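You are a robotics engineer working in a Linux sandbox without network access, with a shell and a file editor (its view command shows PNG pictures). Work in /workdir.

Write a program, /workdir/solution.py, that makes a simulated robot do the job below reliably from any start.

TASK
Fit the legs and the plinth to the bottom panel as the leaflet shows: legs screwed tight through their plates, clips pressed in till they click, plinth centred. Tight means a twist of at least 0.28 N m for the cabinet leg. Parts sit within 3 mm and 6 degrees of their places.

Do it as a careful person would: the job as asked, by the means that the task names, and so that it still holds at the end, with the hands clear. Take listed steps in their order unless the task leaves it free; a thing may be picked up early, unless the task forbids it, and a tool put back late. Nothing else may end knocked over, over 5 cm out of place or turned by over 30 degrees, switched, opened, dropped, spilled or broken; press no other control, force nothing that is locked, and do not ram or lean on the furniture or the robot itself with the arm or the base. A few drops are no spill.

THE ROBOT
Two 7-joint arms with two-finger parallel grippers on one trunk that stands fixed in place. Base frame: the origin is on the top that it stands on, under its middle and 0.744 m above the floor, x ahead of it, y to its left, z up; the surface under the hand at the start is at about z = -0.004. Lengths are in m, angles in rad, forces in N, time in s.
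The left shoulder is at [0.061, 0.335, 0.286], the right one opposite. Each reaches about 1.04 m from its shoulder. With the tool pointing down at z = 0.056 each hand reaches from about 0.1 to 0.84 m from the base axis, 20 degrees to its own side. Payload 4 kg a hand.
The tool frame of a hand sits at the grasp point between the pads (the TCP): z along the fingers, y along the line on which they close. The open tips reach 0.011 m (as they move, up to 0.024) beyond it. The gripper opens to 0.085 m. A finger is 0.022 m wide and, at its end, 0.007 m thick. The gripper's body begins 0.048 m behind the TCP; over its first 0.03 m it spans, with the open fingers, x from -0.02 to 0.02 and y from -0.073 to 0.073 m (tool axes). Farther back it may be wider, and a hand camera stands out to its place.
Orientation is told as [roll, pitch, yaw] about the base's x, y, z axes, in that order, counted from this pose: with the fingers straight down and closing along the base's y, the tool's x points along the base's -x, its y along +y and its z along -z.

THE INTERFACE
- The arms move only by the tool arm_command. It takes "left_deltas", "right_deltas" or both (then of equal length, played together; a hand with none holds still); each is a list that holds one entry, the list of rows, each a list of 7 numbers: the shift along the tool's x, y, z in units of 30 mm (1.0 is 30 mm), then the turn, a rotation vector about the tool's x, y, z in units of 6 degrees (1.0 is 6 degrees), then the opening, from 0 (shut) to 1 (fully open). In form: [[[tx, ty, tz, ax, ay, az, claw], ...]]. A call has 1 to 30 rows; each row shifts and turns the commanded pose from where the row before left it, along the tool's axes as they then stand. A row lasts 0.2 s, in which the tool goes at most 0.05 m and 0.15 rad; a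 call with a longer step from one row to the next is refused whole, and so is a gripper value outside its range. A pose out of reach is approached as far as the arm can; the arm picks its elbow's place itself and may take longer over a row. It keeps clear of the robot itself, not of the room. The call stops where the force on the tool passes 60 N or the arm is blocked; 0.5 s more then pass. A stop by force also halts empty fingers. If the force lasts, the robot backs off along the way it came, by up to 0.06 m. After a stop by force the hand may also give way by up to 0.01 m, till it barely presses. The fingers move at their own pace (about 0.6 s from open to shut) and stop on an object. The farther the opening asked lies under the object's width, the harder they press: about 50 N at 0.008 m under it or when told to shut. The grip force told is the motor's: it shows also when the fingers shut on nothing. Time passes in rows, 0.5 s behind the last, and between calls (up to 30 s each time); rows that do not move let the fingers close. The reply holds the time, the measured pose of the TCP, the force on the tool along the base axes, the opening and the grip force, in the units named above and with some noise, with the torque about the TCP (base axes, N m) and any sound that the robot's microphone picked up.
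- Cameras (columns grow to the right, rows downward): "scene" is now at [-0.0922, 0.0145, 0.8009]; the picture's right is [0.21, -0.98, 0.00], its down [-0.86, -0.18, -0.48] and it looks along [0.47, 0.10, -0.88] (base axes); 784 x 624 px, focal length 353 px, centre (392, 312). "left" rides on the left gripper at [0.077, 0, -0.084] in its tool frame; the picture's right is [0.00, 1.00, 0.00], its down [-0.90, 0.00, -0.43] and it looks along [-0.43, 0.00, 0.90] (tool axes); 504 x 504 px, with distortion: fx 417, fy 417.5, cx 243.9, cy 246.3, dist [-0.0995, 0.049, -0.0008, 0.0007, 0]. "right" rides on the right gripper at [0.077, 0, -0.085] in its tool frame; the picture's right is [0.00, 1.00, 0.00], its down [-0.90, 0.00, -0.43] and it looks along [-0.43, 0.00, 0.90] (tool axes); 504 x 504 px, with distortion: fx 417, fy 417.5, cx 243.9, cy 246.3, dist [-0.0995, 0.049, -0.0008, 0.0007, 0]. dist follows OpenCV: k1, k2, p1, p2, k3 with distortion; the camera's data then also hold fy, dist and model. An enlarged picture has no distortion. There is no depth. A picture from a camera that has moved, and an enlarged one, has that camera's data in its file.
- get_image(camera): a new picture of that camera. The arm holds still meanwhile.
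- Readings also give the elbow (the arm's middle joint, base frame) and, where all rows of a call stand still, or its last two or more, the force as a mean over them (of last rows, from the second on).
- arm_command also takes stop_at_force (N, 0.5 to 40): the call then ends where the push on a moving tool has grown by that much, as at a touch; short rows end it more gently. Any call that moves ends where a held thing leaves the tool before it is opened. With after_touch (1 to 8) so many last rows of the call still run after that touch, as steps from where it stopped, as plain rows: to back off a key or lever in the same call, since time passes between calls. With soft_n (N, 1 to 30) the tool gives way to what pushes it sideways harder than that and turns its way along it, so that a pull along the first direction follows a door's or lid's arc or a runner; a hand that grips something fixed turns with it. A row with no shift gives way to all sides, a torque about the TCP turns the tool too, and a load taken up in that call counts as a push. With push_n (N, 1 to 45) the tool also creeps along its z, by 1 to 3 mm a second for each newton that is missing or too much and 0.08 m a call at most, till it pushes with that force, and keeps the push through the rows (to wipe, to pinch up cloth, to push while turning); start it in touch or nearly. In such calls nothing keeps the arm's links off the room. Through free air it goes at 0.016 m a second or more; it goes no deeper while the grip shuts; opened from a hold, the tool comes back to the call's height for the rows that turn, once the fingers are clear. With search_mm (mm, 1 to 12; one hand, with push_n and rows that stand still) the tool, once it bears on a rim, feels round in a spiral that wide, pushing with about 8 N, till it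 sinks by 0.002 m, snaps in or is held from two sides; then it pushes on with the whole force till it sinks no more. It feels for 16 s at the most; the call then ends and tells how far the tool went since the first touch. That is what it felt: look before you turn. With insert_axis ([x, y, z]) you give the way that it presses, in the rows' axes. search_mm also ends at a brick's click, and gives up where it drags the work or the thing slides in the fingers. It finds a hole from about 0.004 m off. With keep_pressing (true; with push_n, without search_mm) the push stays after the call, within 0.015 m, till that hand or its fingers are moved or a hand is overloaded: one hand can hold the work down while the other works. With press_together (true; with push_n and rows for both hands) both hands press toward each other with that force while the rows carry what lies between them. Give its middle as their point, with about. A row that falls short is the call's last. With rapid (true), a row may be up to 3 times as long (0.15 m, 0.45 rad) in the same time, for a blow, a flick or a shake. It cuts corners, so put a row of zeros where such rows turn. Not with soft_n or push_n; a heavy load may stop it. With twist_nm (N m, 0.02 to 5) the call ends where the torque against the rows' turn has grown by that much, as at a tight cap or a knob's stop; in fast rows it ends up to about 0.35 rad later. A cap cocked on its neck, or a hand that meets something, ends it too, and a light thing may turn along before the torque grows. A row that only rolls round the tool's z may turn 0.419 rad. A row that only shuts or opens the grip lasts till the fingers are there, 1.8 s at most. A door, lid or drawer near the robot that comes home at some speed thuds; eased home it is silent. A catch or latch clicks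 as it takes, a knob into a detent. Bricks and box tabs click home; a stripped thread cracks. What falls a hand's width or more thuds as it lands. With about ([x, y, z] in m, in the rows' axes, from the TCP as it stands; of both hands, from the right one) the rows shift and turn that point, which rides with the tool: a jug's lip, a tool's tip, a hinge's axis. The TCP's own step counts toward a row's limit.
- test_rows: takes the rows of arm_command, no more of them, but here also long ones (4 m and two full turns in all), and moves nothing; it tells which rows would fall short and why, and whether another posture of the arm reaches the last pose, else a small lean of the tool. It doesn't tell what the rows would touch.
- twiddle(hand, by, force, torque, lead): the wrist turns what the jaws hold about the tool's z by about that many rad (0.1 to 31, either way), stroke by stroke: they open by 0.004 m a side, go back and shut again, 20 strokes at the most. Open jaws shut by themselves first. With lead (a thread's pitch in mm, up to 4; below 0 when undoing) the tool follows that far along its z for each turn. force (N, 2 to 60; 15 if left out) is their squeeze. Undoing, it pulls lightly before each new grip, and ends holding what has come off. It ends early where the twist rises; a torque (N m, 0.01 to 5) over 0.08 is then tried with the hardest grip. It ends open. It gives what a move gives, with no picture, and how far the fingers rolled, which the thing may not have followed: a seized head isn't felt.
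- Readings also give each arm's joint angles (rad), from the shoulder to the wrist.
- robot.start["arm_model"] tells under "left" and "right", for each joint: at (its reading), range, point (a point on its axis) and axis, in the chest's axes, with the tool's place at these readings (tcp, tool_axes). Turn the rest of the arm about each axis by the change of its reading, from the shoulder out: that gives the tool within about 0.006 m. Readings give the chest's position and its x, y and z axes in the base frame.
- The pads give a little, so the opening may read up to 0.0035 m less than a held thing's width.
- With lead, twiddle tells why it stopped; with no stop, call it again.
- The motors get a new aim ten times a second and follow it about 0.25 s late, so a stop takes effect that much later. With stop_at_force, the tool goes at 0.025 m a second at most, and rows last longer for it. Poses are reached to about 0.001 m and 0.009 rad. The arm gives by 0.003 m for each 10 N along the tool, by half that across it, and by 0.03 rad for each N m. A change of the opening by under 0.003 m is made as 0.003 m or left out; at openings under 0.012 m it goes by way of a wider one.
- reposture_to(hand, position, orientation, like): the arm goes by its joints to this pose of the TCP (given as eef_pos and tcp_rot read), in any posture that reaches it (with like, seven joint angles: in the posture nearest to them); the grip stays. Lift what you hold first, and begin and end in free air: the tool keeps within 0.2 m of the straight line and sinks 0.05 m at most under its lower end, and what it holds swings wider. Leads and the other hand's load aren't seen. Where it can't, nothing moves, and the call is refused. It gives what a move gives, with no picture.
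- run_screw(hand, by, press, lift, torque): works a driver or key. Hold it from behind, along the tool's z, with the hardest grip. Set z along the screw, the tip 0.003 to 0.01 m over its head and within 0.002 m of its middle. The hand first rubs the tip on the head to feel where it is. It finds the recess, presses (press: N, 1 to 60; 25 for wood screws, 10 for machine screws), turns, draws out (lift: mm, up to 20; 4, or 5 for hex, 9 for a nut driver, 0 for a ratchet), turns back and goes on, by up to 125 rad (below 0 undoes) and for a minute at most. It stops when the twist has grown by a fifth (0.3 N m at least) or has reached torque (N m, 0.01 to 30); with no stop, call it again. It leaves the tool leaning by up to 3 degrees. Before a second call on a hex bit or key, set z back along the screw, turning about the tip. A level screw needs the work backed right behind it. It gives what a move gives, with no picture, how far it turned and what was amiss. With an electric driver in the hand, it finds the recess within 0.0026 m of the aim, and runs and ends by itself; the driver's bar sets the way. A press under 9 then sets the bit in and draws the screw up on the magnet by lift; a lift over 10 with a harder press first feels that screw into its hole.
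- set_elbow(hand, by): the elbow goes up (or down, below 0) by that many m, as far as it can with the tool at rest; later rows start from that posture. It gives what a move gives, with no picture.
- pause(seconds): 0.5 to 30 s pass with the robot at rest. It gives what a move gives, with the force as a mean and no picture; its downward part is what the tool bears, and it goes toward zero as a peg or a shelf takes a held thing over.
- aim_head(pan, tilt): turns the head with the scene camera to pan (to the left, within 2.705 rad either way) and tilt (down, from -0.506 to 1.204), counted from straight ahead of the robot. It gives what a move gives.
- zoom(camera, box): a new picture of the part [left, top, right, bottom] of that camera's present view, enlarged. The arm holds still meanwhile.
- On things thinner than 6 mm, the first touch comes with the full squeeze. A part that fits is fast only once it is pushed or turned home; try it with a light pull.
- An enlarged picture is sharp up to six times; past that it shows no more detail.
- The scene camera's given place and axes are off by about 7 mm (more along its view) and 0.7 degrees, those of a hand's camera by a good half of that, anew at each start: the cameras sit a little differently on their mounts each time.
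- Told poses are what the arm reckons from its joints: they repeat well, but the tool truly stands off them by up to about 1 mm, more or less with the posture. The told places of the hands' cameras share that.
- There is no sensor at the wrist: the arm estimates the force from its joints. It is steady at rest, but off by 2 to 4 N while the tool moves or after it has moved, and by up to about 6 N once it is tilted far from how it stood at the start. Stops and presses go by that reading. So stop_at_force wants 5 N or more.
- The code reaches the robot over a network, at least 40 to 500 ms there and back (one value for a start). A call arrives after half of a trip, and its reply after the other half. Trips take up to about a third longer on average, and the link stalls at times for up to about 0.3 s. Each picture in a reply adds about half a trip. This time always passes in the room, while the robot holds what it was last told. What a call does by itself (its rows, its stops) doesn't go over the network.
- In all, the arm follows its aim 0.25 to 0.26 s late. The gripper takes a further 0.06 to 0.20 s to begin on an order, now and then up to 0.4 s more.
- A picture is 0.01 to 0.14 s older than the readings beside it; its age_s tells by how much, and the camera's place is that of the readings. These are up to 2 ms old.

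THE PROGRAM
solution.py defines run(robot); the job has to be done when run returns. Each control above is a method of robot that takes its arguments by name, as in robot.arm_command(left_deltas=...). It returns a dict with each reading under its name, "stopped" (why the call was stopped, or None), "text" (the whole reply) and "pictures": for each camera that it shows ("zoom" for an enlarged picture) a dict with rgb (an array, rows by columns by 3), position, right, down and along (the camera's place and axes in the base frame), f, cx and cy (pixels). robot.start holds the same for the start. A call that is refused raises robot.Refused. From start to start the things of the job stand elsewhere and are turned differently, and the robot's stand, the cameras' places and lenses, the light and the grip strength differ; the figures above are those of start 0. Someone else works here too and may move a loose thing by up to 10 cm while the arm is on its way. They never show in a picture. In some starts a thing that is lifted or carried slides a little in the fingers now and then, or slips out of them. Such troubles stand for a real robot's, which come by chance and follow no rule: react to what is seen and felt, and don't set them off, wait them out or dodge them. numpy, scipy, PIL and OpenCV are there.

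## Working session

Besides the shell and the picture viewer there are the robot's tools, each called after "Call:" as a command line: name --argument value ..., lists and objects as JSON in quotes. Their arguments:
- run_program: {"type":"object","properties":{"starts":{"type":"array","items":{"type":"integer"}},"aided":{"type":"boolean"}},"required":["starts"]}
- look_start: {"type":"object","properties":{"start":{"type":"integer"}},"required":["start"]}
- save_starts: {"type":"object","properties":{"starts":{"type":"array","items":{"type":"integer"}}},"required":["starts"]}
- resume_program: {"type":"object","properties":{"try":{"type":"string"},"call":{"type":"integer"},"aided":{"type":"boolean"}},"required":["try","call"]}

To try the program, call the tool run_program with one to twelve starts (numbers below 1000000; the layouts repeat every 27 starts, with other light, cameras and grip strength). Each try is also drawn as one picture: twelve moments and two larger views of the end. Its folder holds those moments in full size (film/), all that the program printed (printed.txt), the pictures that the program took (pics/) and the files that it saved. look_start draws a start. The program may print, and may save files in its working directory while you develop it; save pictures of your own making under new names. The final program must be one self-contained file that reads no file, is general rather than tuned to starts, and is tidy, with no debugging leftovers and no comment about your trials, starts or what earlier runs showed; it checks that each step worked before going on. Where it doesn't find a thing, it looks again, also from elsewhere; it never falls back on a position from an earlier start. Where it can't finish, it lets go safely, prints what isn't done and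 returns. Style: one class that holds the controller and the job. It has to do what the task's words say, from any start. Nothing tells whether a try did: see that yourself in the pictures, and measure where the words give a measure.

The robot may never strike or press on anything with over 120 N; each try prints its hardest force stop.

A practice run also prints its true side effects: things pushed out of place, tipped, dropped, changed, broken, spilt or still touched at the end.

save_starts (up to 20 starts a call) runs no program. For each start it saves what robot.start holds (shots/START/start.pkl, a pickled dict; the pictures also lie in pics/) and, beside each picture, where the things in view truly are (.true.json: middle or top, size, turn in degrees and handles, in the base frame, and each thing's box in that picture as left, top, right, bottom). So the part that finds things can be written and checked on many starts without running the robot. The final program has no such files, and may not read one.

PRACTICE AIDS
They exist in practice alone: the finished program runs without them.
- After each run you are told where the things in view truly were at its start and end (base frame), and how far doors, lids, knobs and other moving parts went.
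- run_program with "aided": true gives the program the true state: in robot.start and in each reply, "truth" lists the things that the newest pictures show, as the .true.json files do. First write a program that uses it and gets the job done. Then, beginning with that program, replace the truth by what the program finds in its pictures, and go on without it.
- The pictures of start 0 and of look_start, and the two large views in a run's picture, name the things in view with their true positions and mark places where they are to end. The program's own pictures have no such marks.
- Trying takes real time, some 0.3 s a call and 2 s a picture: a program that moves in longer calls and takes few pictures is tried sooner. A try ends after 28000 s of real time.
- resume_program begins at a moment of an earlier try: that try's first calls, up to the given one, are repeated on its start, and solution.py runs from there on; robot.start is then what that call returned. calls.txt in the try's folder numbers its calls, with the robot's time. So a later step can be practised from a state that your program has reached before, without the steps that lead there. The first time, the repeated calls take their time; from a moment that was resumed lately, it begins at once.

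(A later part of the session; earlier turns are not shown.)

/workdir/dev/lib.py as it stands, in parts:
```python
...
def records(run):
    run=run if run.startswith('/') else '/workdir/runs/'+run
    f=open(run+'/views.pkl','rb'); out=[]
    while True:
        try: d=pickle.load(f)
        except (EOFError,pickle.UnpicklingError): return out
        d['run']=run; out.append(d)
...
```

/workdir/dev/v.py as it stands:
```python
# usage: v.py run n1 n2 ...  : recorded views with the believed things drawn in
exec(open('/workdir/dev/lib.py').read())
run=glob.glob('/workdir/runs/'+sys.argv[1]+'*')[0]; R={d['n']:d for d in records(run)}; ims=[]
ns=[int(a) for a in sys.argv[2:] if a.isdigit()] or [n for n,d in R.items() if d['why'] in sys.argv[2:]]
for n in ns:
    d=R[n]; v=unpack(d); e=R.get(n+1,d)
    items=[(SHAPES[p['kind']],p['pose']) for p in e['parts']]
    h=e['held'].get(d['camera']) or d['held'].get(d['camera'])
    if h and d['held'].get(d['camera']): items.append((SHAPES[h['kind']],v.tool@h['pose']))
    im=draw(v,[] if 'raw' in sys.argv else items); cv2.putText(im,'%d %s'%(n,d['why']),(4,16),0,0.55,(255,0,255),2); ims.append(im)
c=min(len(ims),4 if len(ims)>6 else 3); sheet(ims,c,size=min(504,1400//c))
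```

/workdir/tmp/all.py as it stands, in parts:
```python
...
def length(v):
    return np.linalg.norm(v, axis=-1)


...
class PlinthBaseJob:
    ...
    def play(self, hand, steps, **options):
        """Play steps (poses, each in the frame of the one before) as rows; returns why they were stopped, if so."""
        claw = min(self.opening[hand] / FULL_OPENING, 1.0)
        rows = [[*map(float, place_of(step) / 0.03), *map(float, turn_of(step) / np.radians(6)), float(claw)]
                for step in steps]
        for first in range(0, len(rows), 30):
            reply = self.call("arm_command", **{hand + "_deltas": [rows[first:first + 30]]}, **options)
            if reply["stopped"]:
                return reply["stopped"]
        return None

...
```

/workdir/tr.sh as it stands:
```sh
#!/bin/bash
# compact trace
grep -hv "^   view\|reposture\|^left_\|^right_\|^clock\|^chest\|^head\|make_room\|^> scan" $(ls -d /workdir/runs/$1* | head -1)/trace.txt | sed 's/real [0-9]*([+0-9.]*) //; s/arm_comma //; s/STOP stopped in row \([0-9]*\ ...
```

View /workdir/tmp/b.png

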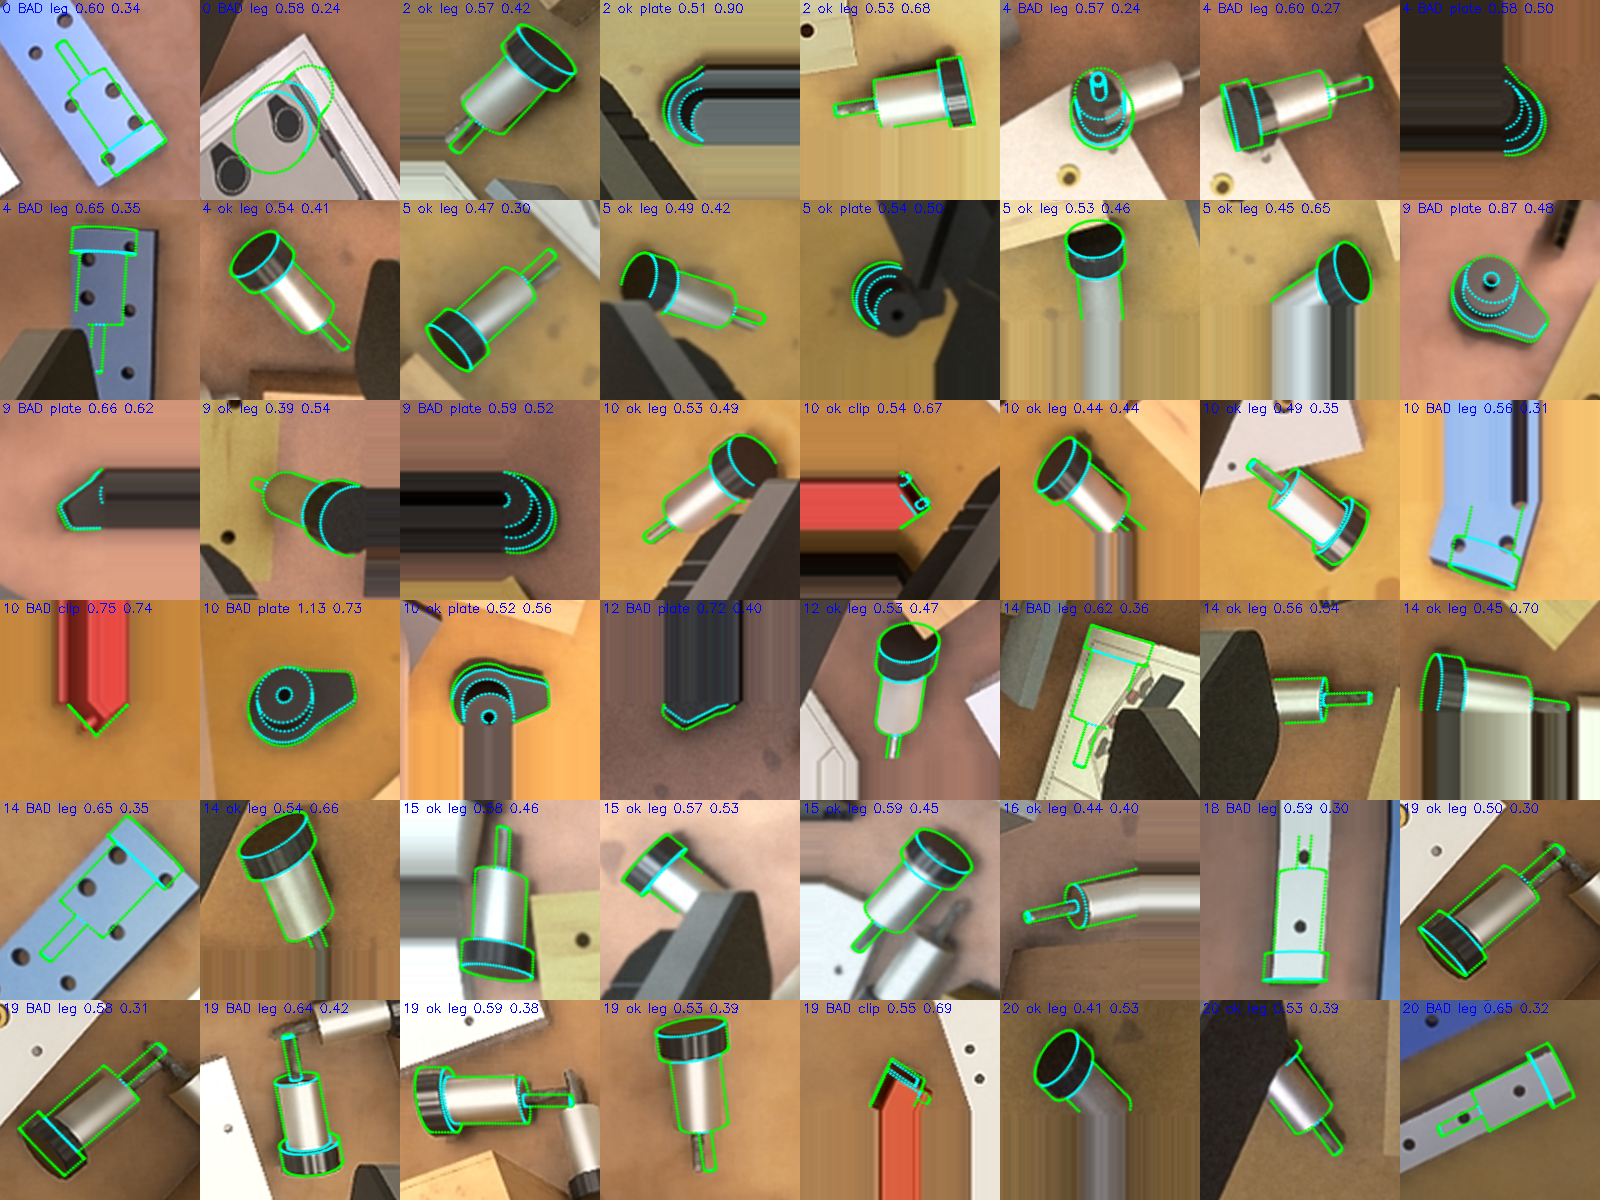

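View /workdir/tmp/a.png

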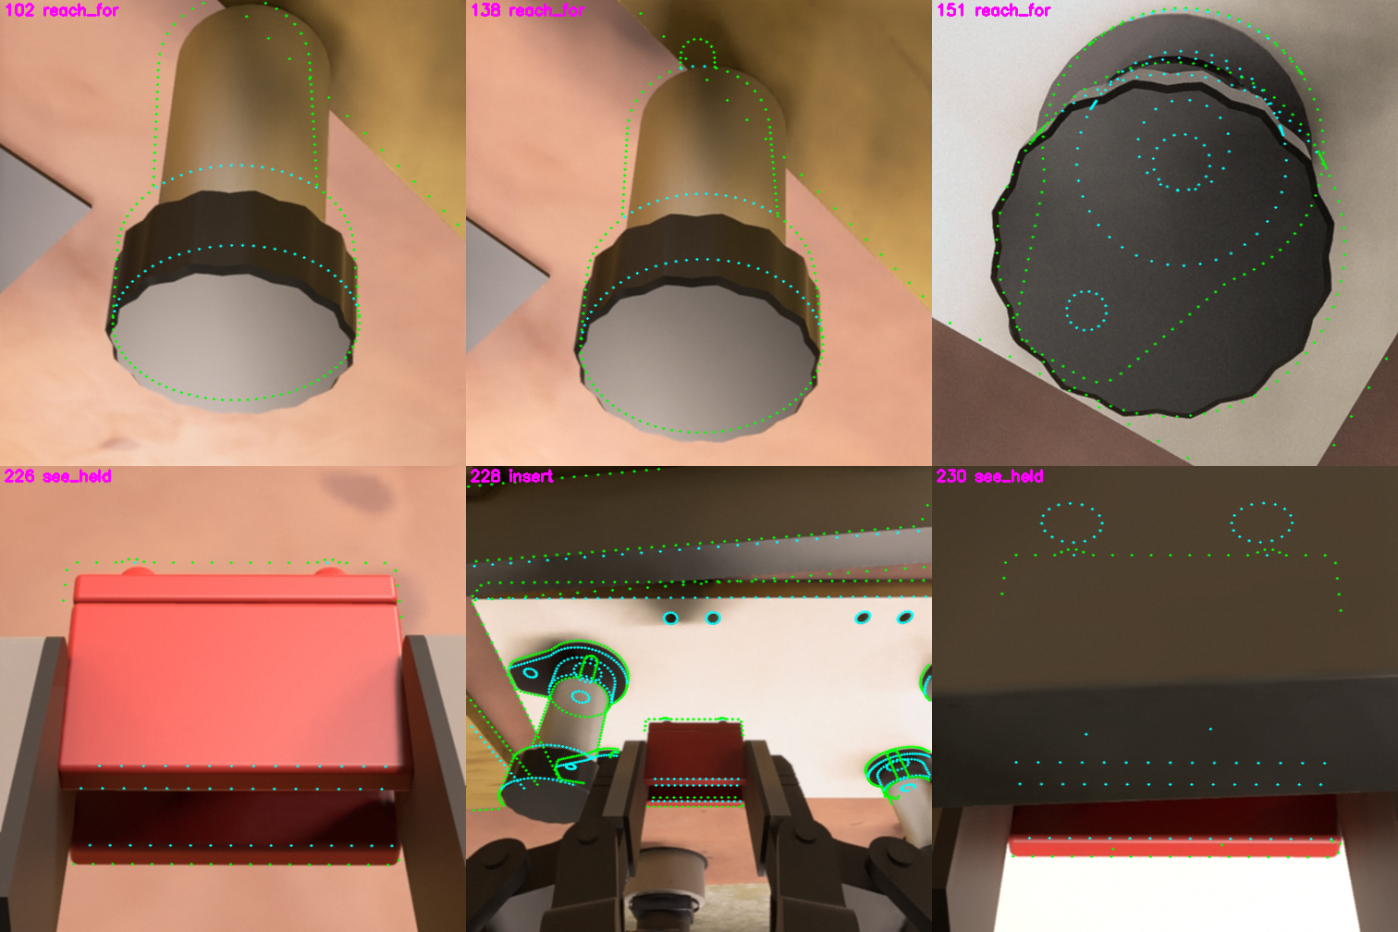

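```bash
cd /workdir && sed -i "s/run=glob.glob('\/workdir\/runs\/'+sys.argv\[1\]+'\*')\[0\]/run=sorted(glob.glob('\/workdir\/runs\/'+sys.argv[1]+'*'))[0]/" dev/v.py; grep -n "CHECKPOINT\|^FAIL adv" runs/020_start12/trace.txt | sed -n 10,50p | cut -c1-100 | tr '\n' ';'; echo; ./tr.sh 020_start12 190 | awk '/CHECKPOINT [0-9]* clip/{f=1} f' | head -75
```

```text
309:CHECKPOINT 200 leg;351:CHECKPOINT 225 leg;394:CHECKPOINT 251 leg;454:CHECKPOINT 286 leg;465:FAIL advance the leg has been moved;475:CHECKPOINT 296 leg;487:FAIL advance the leg has been moved;497:CHECKPOINT 307 leg;509:FAIL advance the leg has been moved;522:CHECKPOINT 320 leg;609:CHECKPOINT 387 leg;629:FAIL advance the leg has been moved;644:CHECKPOINT 408 leg;658:FAIL advance the leg has been moved;672:CHECKPOINT 423 leg;759:CHECKPOINT 490 leg;846:CHECKPOINT 557 leg;933:CHECKPOINT 624 clip;967:FAIL advance stopped (left hand): the held thing left the tool; the commanded pose is now the me;971:CHECKPOINT 645 clip;1016:CHECKPOINT 672 clip;1036:FAIL advance the clip is not where it was;1038:CHECKPOINT 685 clip;1071:CHECKPOINT 706 clip;1109:FAIL advance the panel is not where it was;1145:CHECKPOINT 751 clip;1167:FAIL advance the clip is not where it was;1169:CHECKPOINT 765 clip;1182:FAIL advance no way to take the clip to a seat;1186:CHECKPOINT 773 clip;1199:FAIL advance no way to take the clip to a seat;1203:CHECKPOINT 781 clip;1216:FAIL advance no way to take the clip to a seat;1220:CHECKPOINT 789 clip;1233:FAIL advance no way to take the clip to a seat;1237:CHECKPOINT 797 clip;1250:FAIL advance no way to take the clip to a seat;1254:CHECKPOINT 805 clip;1267:FAIL advance no way to take the clip to a seat;1271:CHECKPOINT 813 clip;1284:FAIL advance no way to take the clip to a seat;
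CHECKPOINT 624 clip
> advance clip
> inspect ('clip', array([0.088, 0.206, 0.005]))
   #627 t=1299.0(+1.5) l p [0.0892, 0.1402, 0.138] F [-0.3, -0.8, -1.5] T [0.11, -0.09, -0.13] w 0.0852 0.1   
   #629 t=1300.4(+1.4) l p [0.1237, 0.1411, 0.1314] F [-1.7, 0.1, -0.2] T [-0.05, -0.22, -0.04] w 0.0852 0.1   
   #631 t=1302.0(+1.6) l p [0.0889, 0.175, 0.1412] F [-0.5, 0.9, -1.0] T [-0.08, -0.01, -0.05] w 0.0852 0.0   
seen clip p=(86.3 206.7 -0.7) r=(89.2 14.6 13.5) 0.70 1.13 moved [-2.0427  0.9858 -5.1408]
> plan ('clip', array([0.086, 0.207, 0.003]))
plan left 2.7 p=(-0.0 -13.4 28.0) r=(31.3 -31.3 86.0) 
> pick ('clip', array([0.086, 0.207, 0.003])) 
   #634 t=1306.8(+1.3) l p [0.0963, 0.1766, 0.0874] F [-0.5, 0.4, -1.4] T [0.07, 0.06, -0.04] w 0.0483 0.0   
before grasp p=(-0.6 -0.0 0.4) r=(-0.0 0.1 0.0) 0.51
   #636 t=1308.3(+1.5) l p [0.0956, 0.1803, 0.0508] F [0.0, 0.5, 0.2] T [-0.09, 0.03, -0.05] w 0.0483 0.1   
before grasp p=(-0.6 -0.0 0.4) r=(-0.0 0.3 0.0) 0.47
   #638 t=1311.2(+2.9) l p [0.0955, 0.1791, 0.0158] F [0.5, 1.1, -0.5] T [-0.07, 0.14, -0.04] w 0.0483 0.0 {'stop_at_force': 9}  
   #639 t=1313.1(+1.9) l p [0.0956, 0.179, 0.016] F [0.5, 1.1, 0.0] T [-0.07, 0.15, -0.02] w 0.0339 64.4   
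   #640 t=1314.9(+1.8) l p [0.095, 0.1792, 0.0974] F [-1.6, 0.2, -2.1] T [0.22, -0.06, -0.26] w 0.0339 64.4   
in hand p=(-0.1 1.4 -1.5) r=(-1.8 0.2 -0.2) 0.65
> insert 
FAIL insert stopped (left hand): the held thing left the tool; the commanded pose is now the measured one
FAIL advance stopped (left hand): the held thing left the tool; the commanded pose is now the measured one
> recover
   #644 t=1327.8(+1.2) l p [0.2417, -0.1043, 0.1329] F [-1.6, 0.7, -1.3] T [0.02, -0.29, 0.02] w 0.0081 0.1   
   #645 t=1329.4(+1.6) l p [0.238, -0.0909, 0.2066] F [-0.5, 0.9, -0.6] T [0.06, -0.21, -0.06] w 0.0081 0.0   
CHECKPOINT 645 clip
> advance clip
> inspect ('clip', array([0.236, 0.14 , 0.011]))
   #647 t=1337.5(+1.6) l p [0.2709, 0.1625, 0.158] F [-0.7, -1.0, -3.0] T [-0.23, 0.09, -0.04] w 0.0852 0.1   
   #649 t=1338.8(+1.3) l p [0.2411, 0.1795, 0.1569] F [-0.3, 0.2, -0.8] T [-0.16, 0.03, 0.04] w 0.0852 0.1   
   #651 t=1340.3(+1.5) l p [0.2538, 0.1312, 0.1552] F [-0.2, 0.2, -2.7] T [-0.19, 0.21, 0.13] w 0.0852 0.1   
seen clip p=(236.6 143.3 4.3) r=(-0.8 -0.7 91.2) 0.59 0.88 moved [ 0.6206  2.6985 -6.2493]
> plan ('clip', array([0.237, 0.143, 0.004]))
plan right 1.0 p=(0.0 3.6 32.6) r=(-7.9 7.9 89.8) 
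> pick ('clip', array([0.237, 0.143, 0.004])) 
   #655 t=1350.8(+1.1) r p [0.2313, 0.1436, 0.1116] F [0.4, -1.6, 0.3] T [0.42, 0.21, 0.06] w 0.0483 0.0   
before grasp p=(-0.7 1.1 0.0) r=(-0.0 -0.0 0.3) 0.59
   #657 t=1352.4(+1.6) r p [0.2314, 0.1435, 0.0725] F [-0.2, -0.7, -0.5] T [0.26, 0.05, 0.01] w 0.0483 0.0   
before grasp p=(-0.8 1.2 0.0) r=(-0.0 -0.0 0.5) 0.60
   #659 t=1355.7(+3.3) r p [0.2314, 0.142, 0.0361] F [0.1, 1.0, -0.5] T [0.06, 0.14, -0.13] w 0.0483 0.0 {'stop_at_force': 9}  
   #660 t=1357.6(+1.9) r p [0.2313, 0.1419, 0.0361] F [0.2, 1.1, -0.4] T [0.03, 0.16, -0.14] w 0.0339 64.2   
   #661 t=1359.3(+1.7) r p [0.2305, 0.1416, 0.1168] F [-1.4, -0.3, -2.6] T [0.09, -0.11, 0.0] w 0.0339 64.3   
in hand p=(0.1 -0.3 0.3) r=(1.0 -0.1 0.0) 0.77
> insert 
in hand p=(0.1 -0.0 0.1) r=(0.3 0.0 -0.1) 0.81
panel p=(-0.8 0.5 -0.0) r=(0.0 -0.0 -0.2) 0.72
   #667 t=1366.2(+2.7) r p [0.2164, -0.0376, 0.0533] F [-0.5, -1.2, 0.4] T [0.32, 0.02, 0.09] w 0.0339 64.4   
   #668 t=1367.1(+0.9) r p [0.2165, -0.0375, 0.0532] F [-0.5, -0.5, 0.0] T [0.09, -0.02, 0.19] w 0.0339 64.2   
   #669 t=1369.8(+2.7) r p [0.2165, -0.0376, 0.0393] F [-0.1, 0.2, 2.3] T [0.14, 0.16, 0.07] w 0.0339 64.2 {'stop_at_force': 7}  
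SHORT [-0.0097  0.2331 -1.7441]
in hand p=(-0.1 0.0 -0.1) r=(-0.1 0.2 0.0) 0.75
off p=(0.4 0.1 -1.9) r=(-0.1 -0.3 0.2)
   #671 t=1371.8(+2.0) r p [0.2163, -0.0377, 0.038] F [0.8, -0.6, 1.5] T [0.18, 0.31, 0.01] w 0.0408 0.0   
   #672 t=1373.4(+1.6) r p [0.2157, -0.0379, 0.114] F [0.7, 0.1, -1.5] T [0.03, 0.13, -0.1] w 0.0408 0.0   
CHECKPOINT 672 clip
> advance clip
> inspect ('clip', array([ 0.254, -0.107, -0.   ]))
   #674 t=1378.2(+1.4) r p [0.2351, -0.0681, 0.1495] F [0.4, -0.4, -1.0] T [0.16, 0.12, -0.1] w 0.0852 0.1   
   #676 t=1379.5(+1.3) r p [0.2184, -0.0982, 0.1479] F [0.8, 0.1, 0.1] T [-0.01, 0.18, -0.12] w 0.0852 0.0   
   #678 t=1381.3(+1.8) r p [0.266, -0.0855, 0.1477] F [-1.1, -0.2, -1.0] T [0.17, -0.07, 0.09] w 0.0852 0.0   
seen clip p=(235.7 -88.4 26.5) r=(43.2 -12.9 -29.0) 0.01 0.01 moved [-22.3526  12.0159  24.6051]
   #682 t=1386.2(+1.6) r p [0.2196, -0.1414, 0.3174] F [-0.2, 0.4, 0.0] T [0.1, 0.17, -0.06] w 0.0852 0.1   
   #684 t=1388.1(+1.9) r p [0.2779, -0.0806, 0.3153] F [-1.3, -1.5, -0.9] T [0.18, -0.08, 0.01] w 0.0852 0.0   
FAIL inspect the clip is not where it was
FAIL advance the clip is not where it was
> recover
CHECKPOINT 685 clip
> advance clip
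> inspect ('clip', array([ 0.349, -0.201,  0.017]))
   #688 t=1392.7(+1.3) r p [0.3363, -0.1841, 0.161] F [-1.1, 0.9, -0.2] T [-0.08, -0.05, -0.07] w 0.0852 0.1   
   #690 t=1394.3(+1.6) r p [0.3686, -0.1507, 0.1489] F [-1.0, -0.8, 0.2] T [0.29, 0.0, 0.04] w 0.0852 0.0   
seen clip p=(349.4 -200.2 17.6) r=(13.5 122.7 122.6) 0.68 0.89 moved [0.2148 1.1533 0.2842]
> plan ('clip', array([ 0.349, -0.2  ,  0.018]))
plan right 7.1 p=(0.0 22.9 20.3) r=(-54.3 54.3 77.6) stage
> pick ('clip', array([ 0.349, -0.2  ,  0.018])) 
   #693 t=1405.0(+1.2) r p [0.3563, -0.1798, 0.1158] F [1.0, -0.8, 0.3] T [0.29, 0.12, -0.05] w 0.0483 0.2   
```

```bash
cd /workdir && awk '/CHECKPOINT 706/,/CHECKPOINT 751/' runs/020_start12/trace.txt | sed 's/real [0-9]*([+0-9.]*) //; s/arm_comma //' | cut -c1-250 | grep -v "^   view" | sed -n 4,60p; awk '/CHECKPOINT 624/,/CHECKPOINT 645/' runs/020_start12/trace.txt | grep reposture | tail -2 | cut -c1-400
```

```text
> scan [ 0.56  -0.     0.001] 0.25
   #707 t=1429.7(+3.9) reposture r p [0.5373, -0.0336, 0.1434] F [0.9, 0.6, -1.3] T [0.14, 0.11, -0.06] w 0.0408 0.1 dq 0.98 off 0.03 q [ 0.42  0.58 -0.03  1.7  -0.34  0.59  0.87]  
   #708 t=1431.1(+1.4) r p [0.5374, -0.0334, 0.1434] F [0.8, 0.7, -1.2] T [0.11, 0.09, -0.07] w 0.0852 0.1   
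   #710 t=1432.5(+1.4) r p [0.5721, -0.0332, 0.1415] F [1.5, 0.8, -1.3] T [0.03, 0.2, -0.02] w 0.0852 0.1   
   #712 t=1434.1(+1.6) r p [0.5374, 0.0014, 0.1413] F [1.3, -0.2, -0.9] T [0.13, 0.4, 0.02] w 0.0852 0.0   
seen clip p=(559.8 -7.1 2.4) r=(1.5 -128.9 -124.7) 0.77 1.15 moved [-0.7445  1.4571  1.0072]
> plan ('clip', array([ 0.56 , -0.007,  0.003]))
plan left 2.1 p=(-0.0 -13.4 28.0) r=(31.3 -31.3 86.0) 
> pick ('clip', array([ 0.56 , -0.007,  0.003])) 
> make_room right 
   #714 t=1440.5(+6.4) reposture r p [0.3493, -0.3875, 0.387] F [0.4, 0.6, -1.8] T [0.07, 0.19, -0.11] w 0.0852 0.1 dq 0.81 off 0.04 q [-0.16 -0.15  0.03  1.75  0.01  1.4   0.78]  
   #715 t=1445.1(+4.6) reposture l p [0.559, 0.0196, 0.0906] F [-0.9, 0.0, -2.1] T [-0.3, 0.06, 0.09] w 0.0852 0.0 dq 1.29 off 0.04 q [ 0.1   0.9  -0.04  1.67 -1.25  0.92  2.42]  
   #716 t=1446.5(+1.4) l p [0.559, 0.0198, 0.0907] F [-0.9, 0.0, -2.1] T [-0.31, 0.05, 0.09] w 0.0483 0.1   
before grasp p=(0.1 0.0 -0.2) r=(-0.0 0.4 0.0) 0.36
   #718 t=1447.8(+1.3) l p [0.5603, 0.0222, 0.0517] F [-1.5, -0.4, -1.3] T [-0.12, -0.14, -0.05] w 0.0483 0.0   
before grasp p=(0.1 -0.0 1.0) r=(-0.0 0.2 0.0) 0.52
   #720 t=1450.9(+3.1) l p [0.5604, 0.0219, 0.02] F [-0.5, 0.9, 5.2] T [-0.03, 0.31, -0.03] w 0.0483 1.0 {'stop_at_force': 9}  
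   #721 t=1452.3(+1.4) l p [0.5611, 0.0218, 0.0198] F [-1.4, 1.3, 5.0] T [-0.15, 0.19, -0.03] w 0.0339 65.1   
   #722 t=1454.1(+1.8) l p [0.5582, 0.021, 0.0953] F [-1.7, -0.1, -4.0] T [-0.41, -0.21, 0.09] w 0.0339 64.5   
in hand p=(-0.0 0.1 0.5) r=(-0.9 0.1 -0.1) 0.44
> insert 
> make_room right 
   #724 t=1459.1(+5.0) reposture l p [0.387, 0.0245, 0.285] F [-0.9, 0.4, -2.0] T [-0.3, -0.18, -0.13] w 0.0339 64.7 dq 1.21 off 0.06 q [ 0.67  0.16 -0.04  1.81 -0.06  0.87  1.38]  
   #725 t=1463.7(+4.6) reposture l p [0.1901, -0.1306, 0.1156] F [0.5, 1.9, -0.6] T [-0.23, 0.0, -0.16] w 0.0339 64.3 dq 1.27 off 0.01 q [ 1.42  0.72 -0.44  1.88  1.21  1.1   0.66]  
in hand p=(-0.1 0.5 -0.1) r=(-0.1 -0.1 0.2) 0.44
panel p=(-0.0 -0.2 -0.0) r=(-0.0 0.0 -0.1) 0.01
FAIL insert the panel is not where it was
FAIL advance the panel is not where it was
> recover
   #728 t=1466.0(+2.3) l p [0.1906, -0.13, 0.1658] F [-1.4, 0.4, -1.1] T [-0.19, -0.33, -0.09] w 0.0339 64.8   
> set_down left [ 0.132  0.9    0.     1.677 -1.285  0.945  2.435] 
   #729 t=1469.7(+3.7) reposture l p [0.3944, 0.1546, 0.3218] F [-1.2, 0.0, -1.7] T [-0.06, -0.2, 0.02] w 0.0339 64.7 dq 0.90 off 0.02 q [ 0.46  0.07 -0.19  1.77  0.23  1.17  1.38]  
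   #730 t=1471.7(+2.0) reposture l p [0.3859, 0.1142, 0.2685] F [-1.0, 0.3, -2.7] T [-0.1, -0.14, 0.08] w 0.0 48.8 dq 1.51 off 1.36 q [ 0.43  0.15 -0.2   1.84  0.08  1.02  1.45] STOP stopped (left hand): the held thing left the tool; the commanded po
FAIL set_down stopped (left hand): the held thing left the tool; the commanded pose is now the measured one
FAIL recover stopped (left hand): the held thing left the tool; the commanded pose is now the measured one
> recover
   #731 t=1472.9(+1.2) l p [0.3861, 0.1141, 0.2696] F [-1.0, 0.3, -2.2] T [-0.17, -0.15, 0.07] w 0.0081 0.0   
   #732 t=1474.4(+1.5) l p [0.3773, 0.1201, 0.3442] F [-0.3, 0.7, -2.9] T [-0.06, -0.05, 0.07] w 0.0081 0.1   
> scan [ 0.3   -0.102  0.031] 0.36
> make_room left 
   #733 t=1476.9(+2.5) reposture l p [0.3494, 0.2698, 0.3863] F [-0.8, 0.1, -1.8] T [-0.21, -0.13, -0.04] w 0.0081 0.0 dq 0.22 off 0.01 q [ 0.21 -0.15  0.    1.75  0.    1.4   1.48]  
   #734 t=1479.8(+2.9) reposture r p [0.2962, -0.1422, 0.283] F [1.5, -0.1, 0.3] T [0.16, 0.1, -0.04] w 0.0852 0.1 dq 0.67 off 0.07 q [ 0.24 -0.09 -0.06  2.09 -0.4   1.06  1.45]  
   #736 t=1481.4(+1.6) r p [0.3404, -0.1166, 0.2802] F [-0.9, -0.1, 0.9] T [0.07, -0.06, -0.26] w 0.0852 0.0   
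   #738 t=1483.0(+1.6) r p [0.2706, -0.0996, 0.2797] F [1.4, 0.9, 1.2] T [-0.03, 0.18, -0.02] w 0.0852 0.1   
panel p=(-0.2 2.4 2.9) r=(0.0 0.0 1.6) 0.02
> scan [ 0.3   -0.102  0.001] 0.55
   #740 t=1486.1(+3.1) reposture r p [0.297, -0.1425, 0.4426] F [1.1, 1.2, -0.7] T [-0.02, 0.09, -0.05] w 0.0852 0.0 dq 0.57 off 0.05 q [ 0.26 -0.15 -0.04  1.63 -0.36  1.56  1.26]  
   #742 t=1488.5(+2.4) r p [0.3626, -0.1047, 0.4402] F [-0.3, 0.6, -0.6] T [0.11, -0.04, -0.17] w 0.0852 0.0   
   #744 t=1491.0(+2.5) r p [0.2587, -0.0757, 0.4369] F [0.6, -0.3, 0.3] T [0.19, 0.11, 0.04] w 0.0852 0.0   
> scan [ 0.357 -0.095  0.031] 0.36
   #746 t=1494.8(+3.8) reposture r p [0.3545, -0.1358, 0.2827] F [0.5, 0.6, 1.9] T [0.03, 0.13, -0.04] w 0.0852 0.0 dq 0.47 off 0.03 q [ 0.24  0.05 -0.03  1.96 -0.4   1.06  1.48]  
   #748 t=1497.1(+2.3) r p [0.3967, -0.1107, 0.2805] F [-0.3, 0.9, 0.6] T [0.02, 0.07, -0.15] w 0.0852 0.1   
   #750 t=1498.6(+1.5) r p [0.3291, -0.0929, 0.2791] F [1.1, 1.4, -0.2] T [-0.07, 0.26, 0.08] w 0.0852 0.0   
panel p=(-0.8 0.6 -0.5) r=(0.0 -0.0 0.0) 0.58
CHECKPOINT 751 clip
   #642 t=1320.9(+6.0) real 1854(+4.8) reposture l p [0.3995, 0.0566, 0.2385] F [-1.4, 0.9, -1.9] T [0.09, -0.26, -0.19] w 0.0339 64.8 dq 1.48 off 0.01 q [ 1.48  0.57  0.17  2.04  1.15  1.21 -1.3 ]  
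   #643 t=1326.6(+5.7) real 1859(+5.1) reposture l p [0.2395, -0.1052, 0.1323] F [-1.9, 0.9, -0.8] T [-0.05, -0.19, 0.02] w 0.0 51.7 dq 1.96 off 0.19 q [ 1.28  0.64 -0.4   1.88  1.08  1.02  0.47] STOP stopped (left hand): the held thing left the tool; the commanded pose is now the measured one {'stopped (left hand)': 'the held thing left the tool; the commanded pose is now the measured one'}
```

```bash
cd /workdir && cat > dev/moved.py <<'E'
# usage: moved.py run : when things other than the handled one moved, by the truth
exec(open('/workdir/dev/lib.py').read())
for a in sys.argv[1:]:
  run=sorted(glob.glob('/workdir/runs/'+a+'*'))[0]; last={}; print(run[14:])
  for d in records(run):
    tr=d['truth'] or []
    if isinstance(tr,dict): tr=sum([v if isinstance(v,list) else v.get('things',[]) for v in tr.values()],[])
    for t in tr:
        if t['name'] in('bottom panel','plinth board','plinth rest','leg holder','plate holder') and 'centre' in t:
            c=np.array(t['centre']); o=last.get(t['name'])
            if o is not None and length(c-o[0])>0.004: print(' ',t['name'],'views',o[1],d['n'],d['why'],'t',d['state']['clock'],np.round((c-o[0])*1e3),round(t['yaw']-o[2]))
            last[t['name']]=(c,d['n'],t['yaw'])
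E
python3 dev/moved.py 020_start12 020_start2 020_start9 020_start23; ./tr.sh 020_start12 190 | awk '/CHECKPOINT 685/,/CHECKPOINT 706/' | tail -16;  awk '/CHECKPOINT 685/,/CHECKPOINT 706/' runs/020_start12/trace.txt | grep "reposture\|view" | cut -c1-220
```

```text
020_start12
  bottom panel views 128 129 reach_for t 758.3 [-4. -1.  0.] -2
  bottom panel views 184 185 see_held t 1412.7 [ 2. -7. 16.] 0
  bottom panel views 185 186 scan t 1431.1 [ 56.  16. -16.] 20
  plinth board views 185 186 scan t 1431.1 [ 12.  -2. -16.] 0
  plinth rest views 185 186 scan t 1431.1 [48. -1. 12.] 3
020_start2
020_start9
020_start23
plan right 7.1 p=(0.0 22.9 20.3) r=(-54.3 54.3 77.6) stage
> pick ('clip', array([ 0.349, -0.2  ,  0.018])) 
   #693 t=1405.0(+1.2) r p [0.3563, -0.1798, 0.1158] F [1.0, -0.8, 0.3] T [0.29, 0.12, -0.05] w 0.0483 0.2   
before grasp p=(-0.1 0.0 -0.8) r=(-0.0 -0.7 0.0) 0.65
   #695 t=1406.6(+1.6) r p [0.3542, -0.1811, 0.0746] F [0.9, -0.4, 1.0] T [0.27, 0.16, -0.07] w 0.0483 0.1   
before grasp p=(-0.0 -0.0 -0.8) r=(-0.0 -0.9 0.0) 0.62
   #697 t=1409.6(+3.0) r p [0.3545, -0.181, 0.0403] F [0.0, -1.3, 1.9] T [0.4, 0.03, -0.03] w 0.0483 0.0 {'stop_at_force': 9}  
   #698 t=1410.9(+1.3) r p [0.3547, -0.1809, 0.0403] F [0.5, -0.7, 1.5] T [0.27, 0.08, -0.1] w 0.0339 65.0   
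   #699 t=1412.7(+1.8) r p [0.3543, -0.181, 0.12] F [-1.1, -0.1, -10.1] T [0.29, -0.17, -0.1] w 0.0339 64.9   
in hand p=(-0.1 -1.3 -1.5) r=(-0.1 -0.7 -1.3) 0.67
> set_down right [ 0.73   1.079 -0.     0.793  0.258  1.51   0.794] 
   #703 t=1419.9(+1.7) r p [0.5601, 0.013, 0.0475] F [-0.5, -0.5, 0.9] T [0.29, -0.07, 0.03] w 0.0339 64.1   
   #704 t=1422.9(+3.0) r p [0.5607, 0.0134, 0.025] F [0.8, -0.5, 1.1] T [0.24, 0.12, -0.12] w 0.0339 64.6 {'stop_at_force': 6}  
   #705 t=1424.2(+1.3) r p [0.5608, 0.0134, 0.0253] F [0.7, -0.4, 1.2] T [0.22, 0.11, -0.12] w 0.0408 0.0   
   #706 t=1425.8(+1.6) r p [0.563, 0.0135, 0.1] F [-0.4, -0.1, 0.2] T [0.13, -0.09, -0.07] w 0.0408 0.1   
CHECKPOINT 706 clip
   #686 t=1391.4(+3.3) real 1903(+1.3) reposture r p [0.3357, -0.15, 0.1572] F [-0.3, -1.6, 0.8] T [0.41, 0.03, 0.17] w 0.0852 0.1 dq 0.40 off 0.00 q [ 0.89  0.35  0.    2.06  0.43  0.92 -1.68]  
   view 180 right scan pics/745_zoom.png
   view 181 right scan pics/747_zoom.png
   view 182 right scan pics/749_zoom.png
   #692 t=1403.8(+9.5) real 1913(+5.4) reposture r p [0.3563, -0.1799, 0.1159] F [0.9, -0.9, 1.0] T [0.3, 0.14, -0.02] w 0.0852 0.0 dq 2.18 off 0.04 q [ 0.63  0.53 -0.04  1.92  0.27  0.99  0.54]  
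   view 183 right reach_for pics/752_zoom.png
   view 184 right reach_for pics/754_zoom.png
   view 185 right see_held pics/758_zoom.png
   #701 t=1415.6(+2.9) real 1930(+8.1) reposture r p [0.479, -0.1174, 0.2311] F [-1.0, 0.6, 0.4] T [-0.07, -0.03, 0.16] w 0.0339 64.7 dq 0.55 off 0.04 q [ 0.5   0.56 -0.04  1.37  0.11  1.38  0.78]  
   #702 t=1418.2(+2.6) real 1932(+2.3) reposture r p [0.559, 0.0132, 0.0998] F [0.3, -0.2, 1.3] T [0.27, 0.08, -0.04] w 0.0339 64.8 dq 0.57 off 0.01 q [ 0.73  1.08 -0.01  0.79  0.27  1.51  0.79]  
```

```bash
cd /workdir && python3 dev/v.py 020_start12 180 184 185 && cp tmp/a.png tmp/b.png; python3 dev/v.py 020_start2 247 266 267 268 269 271; python3 -c "
import cv2,numpy as np
cv2.imwrite('tmp/a.png',np.vstack([cv2.imread('tmp/b.png'),cv2.imread('tmp/a.png')]))"
```

```text
(no output)
```

View /workdir/tmp/a.png

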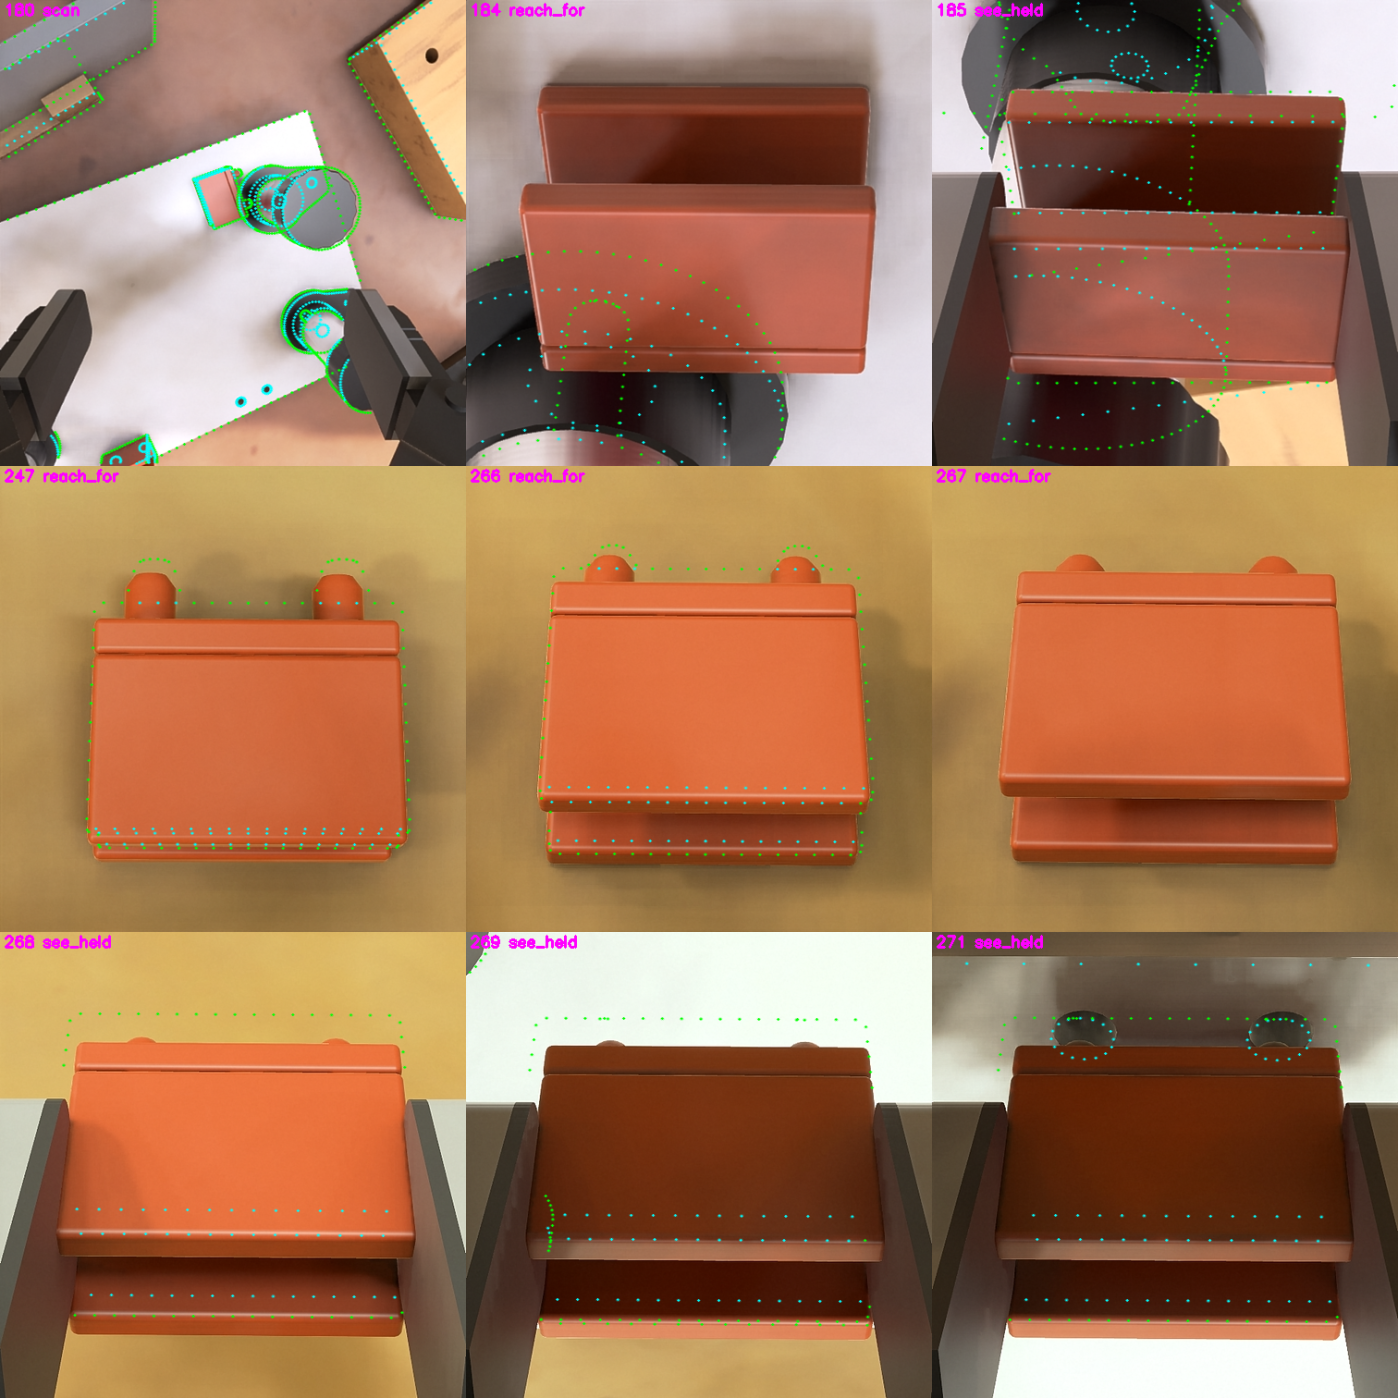

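```bash
cd /workdir && grep "^seen leg" runs/020_start9/trace.txt | sed -n 4,8p; grep "^seen leg" runs/020_start2/trace.txt | sed -n 4,22p;  python3 dev/v.py 020_start9 99 100 139 && cp tmp/a.png tmp/b.png; python3 dev/v.py 020_start12 128 129 148 ; python3 -c "
import cv2,numpy as np
cv2.imwrite('tmp/a.png',np.vstack([cv2.imread('tmp/b.png'),cv2.imread('tmp/a.png')]))"; grep -h REFUSED runs/020*/trace.txt | cut -c75- | sort | uniq -c
```

```text
seen leg p=(192.7 -365.7 34.6) r=(1.8 -0.0 -1.4) 0.65 0.95 moved [-2.1892 -1.4182  4.5383]
seen leg p=(192.2 -368.2 34.2) r=(0.1 1.0 93.2) 0.68 0.97 moved [-0.32   -1.8751 -0.4349]
seen leg p=(193.0 -366.6 33.8) r=(0.7 -0.6 -1.4) 0.62 0.93 moved [ 0.4648  1.2376 -0.4113]
seen leg p=(193.0 -367.3 34.1) r=(0.2 -0.4 0.0) 0.65 0.95 moved [ 0.072  -0.5144  0.3053]
seen leg p=(193.0 -366.1 34.6) r=(1.4 -0.3 0.6) 0.63 0.94 moved [0.0191 0.83   0.5327]
seen leg p=(193.3 -433.2 13.0) r=(73.2 57.3 -84.2) 0.60 0.89 moved [ 0.1782 -0.3858 -1.1614]
seen leg p=(193.9 -434.3 13.0) r=(73.6 55.1 -82.3) 0.64 0.94 moved [-0.1695 -0.7993 -0.865 ]
seen leg p=(194.4 -434.7 11.7) r=(73.4 52.3 -80.9) 0.61 0.93 moved [ 0.0815 -1.3379 -2.0994]
seen leg p=(193.4 -435.0 12.9) r=(72.8 57.4 -83.0) 0.61 0.91 moved [ 0.0213 -0.637  -1.3791]
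seen leg p=(192.7 -435.0 13.3) r=(71.5 59.8 -86.2) 0.58 0.88 moved [ 0.0272 -0.8297 -0.7101]
seen leg p=(535.9 -765.2 26.4) r=(-76.5 73.9 79.4) 0.15 0.50 moved [ 1.3249 -7.3863  3.7084]
seen leg p=(192.1 -435.0 12.6) r=(73.5 56.6 -82.9) 0.59 0.89 moved [-0.4756 -0.3908 -0.326 ]
seen leg p=(192.9 -435.2 13.0) r=(72.1 58.7 -86.0) 0.61 0.92 moved [-0.1205 -0.7703 -0.7042]
seen leg p=(193.4 -434.6 13.0) r=(74.3 54.2 -83.8) 0.62 0.92 moved [-0.3249 -0.5252 -1.0656]
seen leg p=(195.5 -434.6 12.7) r=(74.1 53.8 -84.1) 0.62 0.93 moved [ 1.2956 -0.8617 -1.1014]
seen leg p=(196.8 -435.1 13.2) r=(74.0 53.8 -84.9) 0.63 0.94 moved [ 1.1456 -1.5164 -0.7023]
seen leg p=(197.6 -434.7 13.2) r=(73.7 53.0 -82.0) 0.64 0.96 moved [ 1.0328 -0.5879  0.0618]
seen leg p=(163.3 -517.1 28.5) r=(-59.5 78.1 55.8) 0.06 0.06 moved [-25.8174 -51.7332   9.9827]
seen leg p=(148.7 -547.2 13.8) r=(96.0 29.8 -108.8) 0.59 0.87 moved [0.4606 1.1335 1.3104]
      1 othing moved {'hand': 'left', 'position': array([0.369, 0.519, 0.181]), 'orientation': array([-0.541,  0.022,  2.696]), 'like': array([-0.124,  0.136,  0.087,  2.388,  1.031,  0.467, -0.257])}
      1 othing moved {'hand': 'left', 'position': array([0.37 , 0.518, 0.181]), 'orientation': array([-0.539,  0.026,  2.695]), 'like': array([-0.118,  0.136,  0.098,  2.388,  1.029,  0.459, -0.253])}
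      1 othing moved {'hand': 'left', 'position': array([0.377, 0.516, 0.184]), 'orientation': array([-0.533,  0.052,  2.76 ]), 'like': array([-0.097,  0.144,  0.098,  2.353,  0.967,  0.493, -0.275])}
      1 othing moved {'hand': 'left', 'position': array([0.387, 0.532, 0.205]), 'orientation': array([-0.593,  0.075,  2.78 ]), 'like': array([-0.109,  0.123,  0.091,  2.328,  1.027,  0.527, -0.333])}
      1 othing moved {'hand': 'left', 'position': array([0.388, 0.528, 0.202]), 'orientation': array([-0.582,  0.078,  2.781]), 'like': array([-0.102,  0.127,  0.094,  2.33 ,  1.015,  0.52 , -0.33 ])}
      1 othing moved {'hand': 'left', 'position': array([0.391, 0.532, 0.201]), 'orientation': array([-0.588,  0.068,  2.767]), 'like': array([-0.114,  0.139,  0.089,  2.323,  1.032,  0.515, -0.324])}
      1 othing moved {'hand': 'left', 'position': array([0.394, 0.536, 0.211]), 'orientation': array([-0.603,  0.104,  2.789]), 'like': array([-0.076,  0.116,  0.141,  2.321,  1.036,  0.508, -0.346])}
     10 othing moved {'hand': 'right', 'position': array([ 0.179, -0.245,  0.179]), 'orientation': array([ 0.   , -0.698, -2.169]), 'like': array([ 0.819,  0.392, -0.   ,  2.144,  0.102,  1.299,  0.09 ])}
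```

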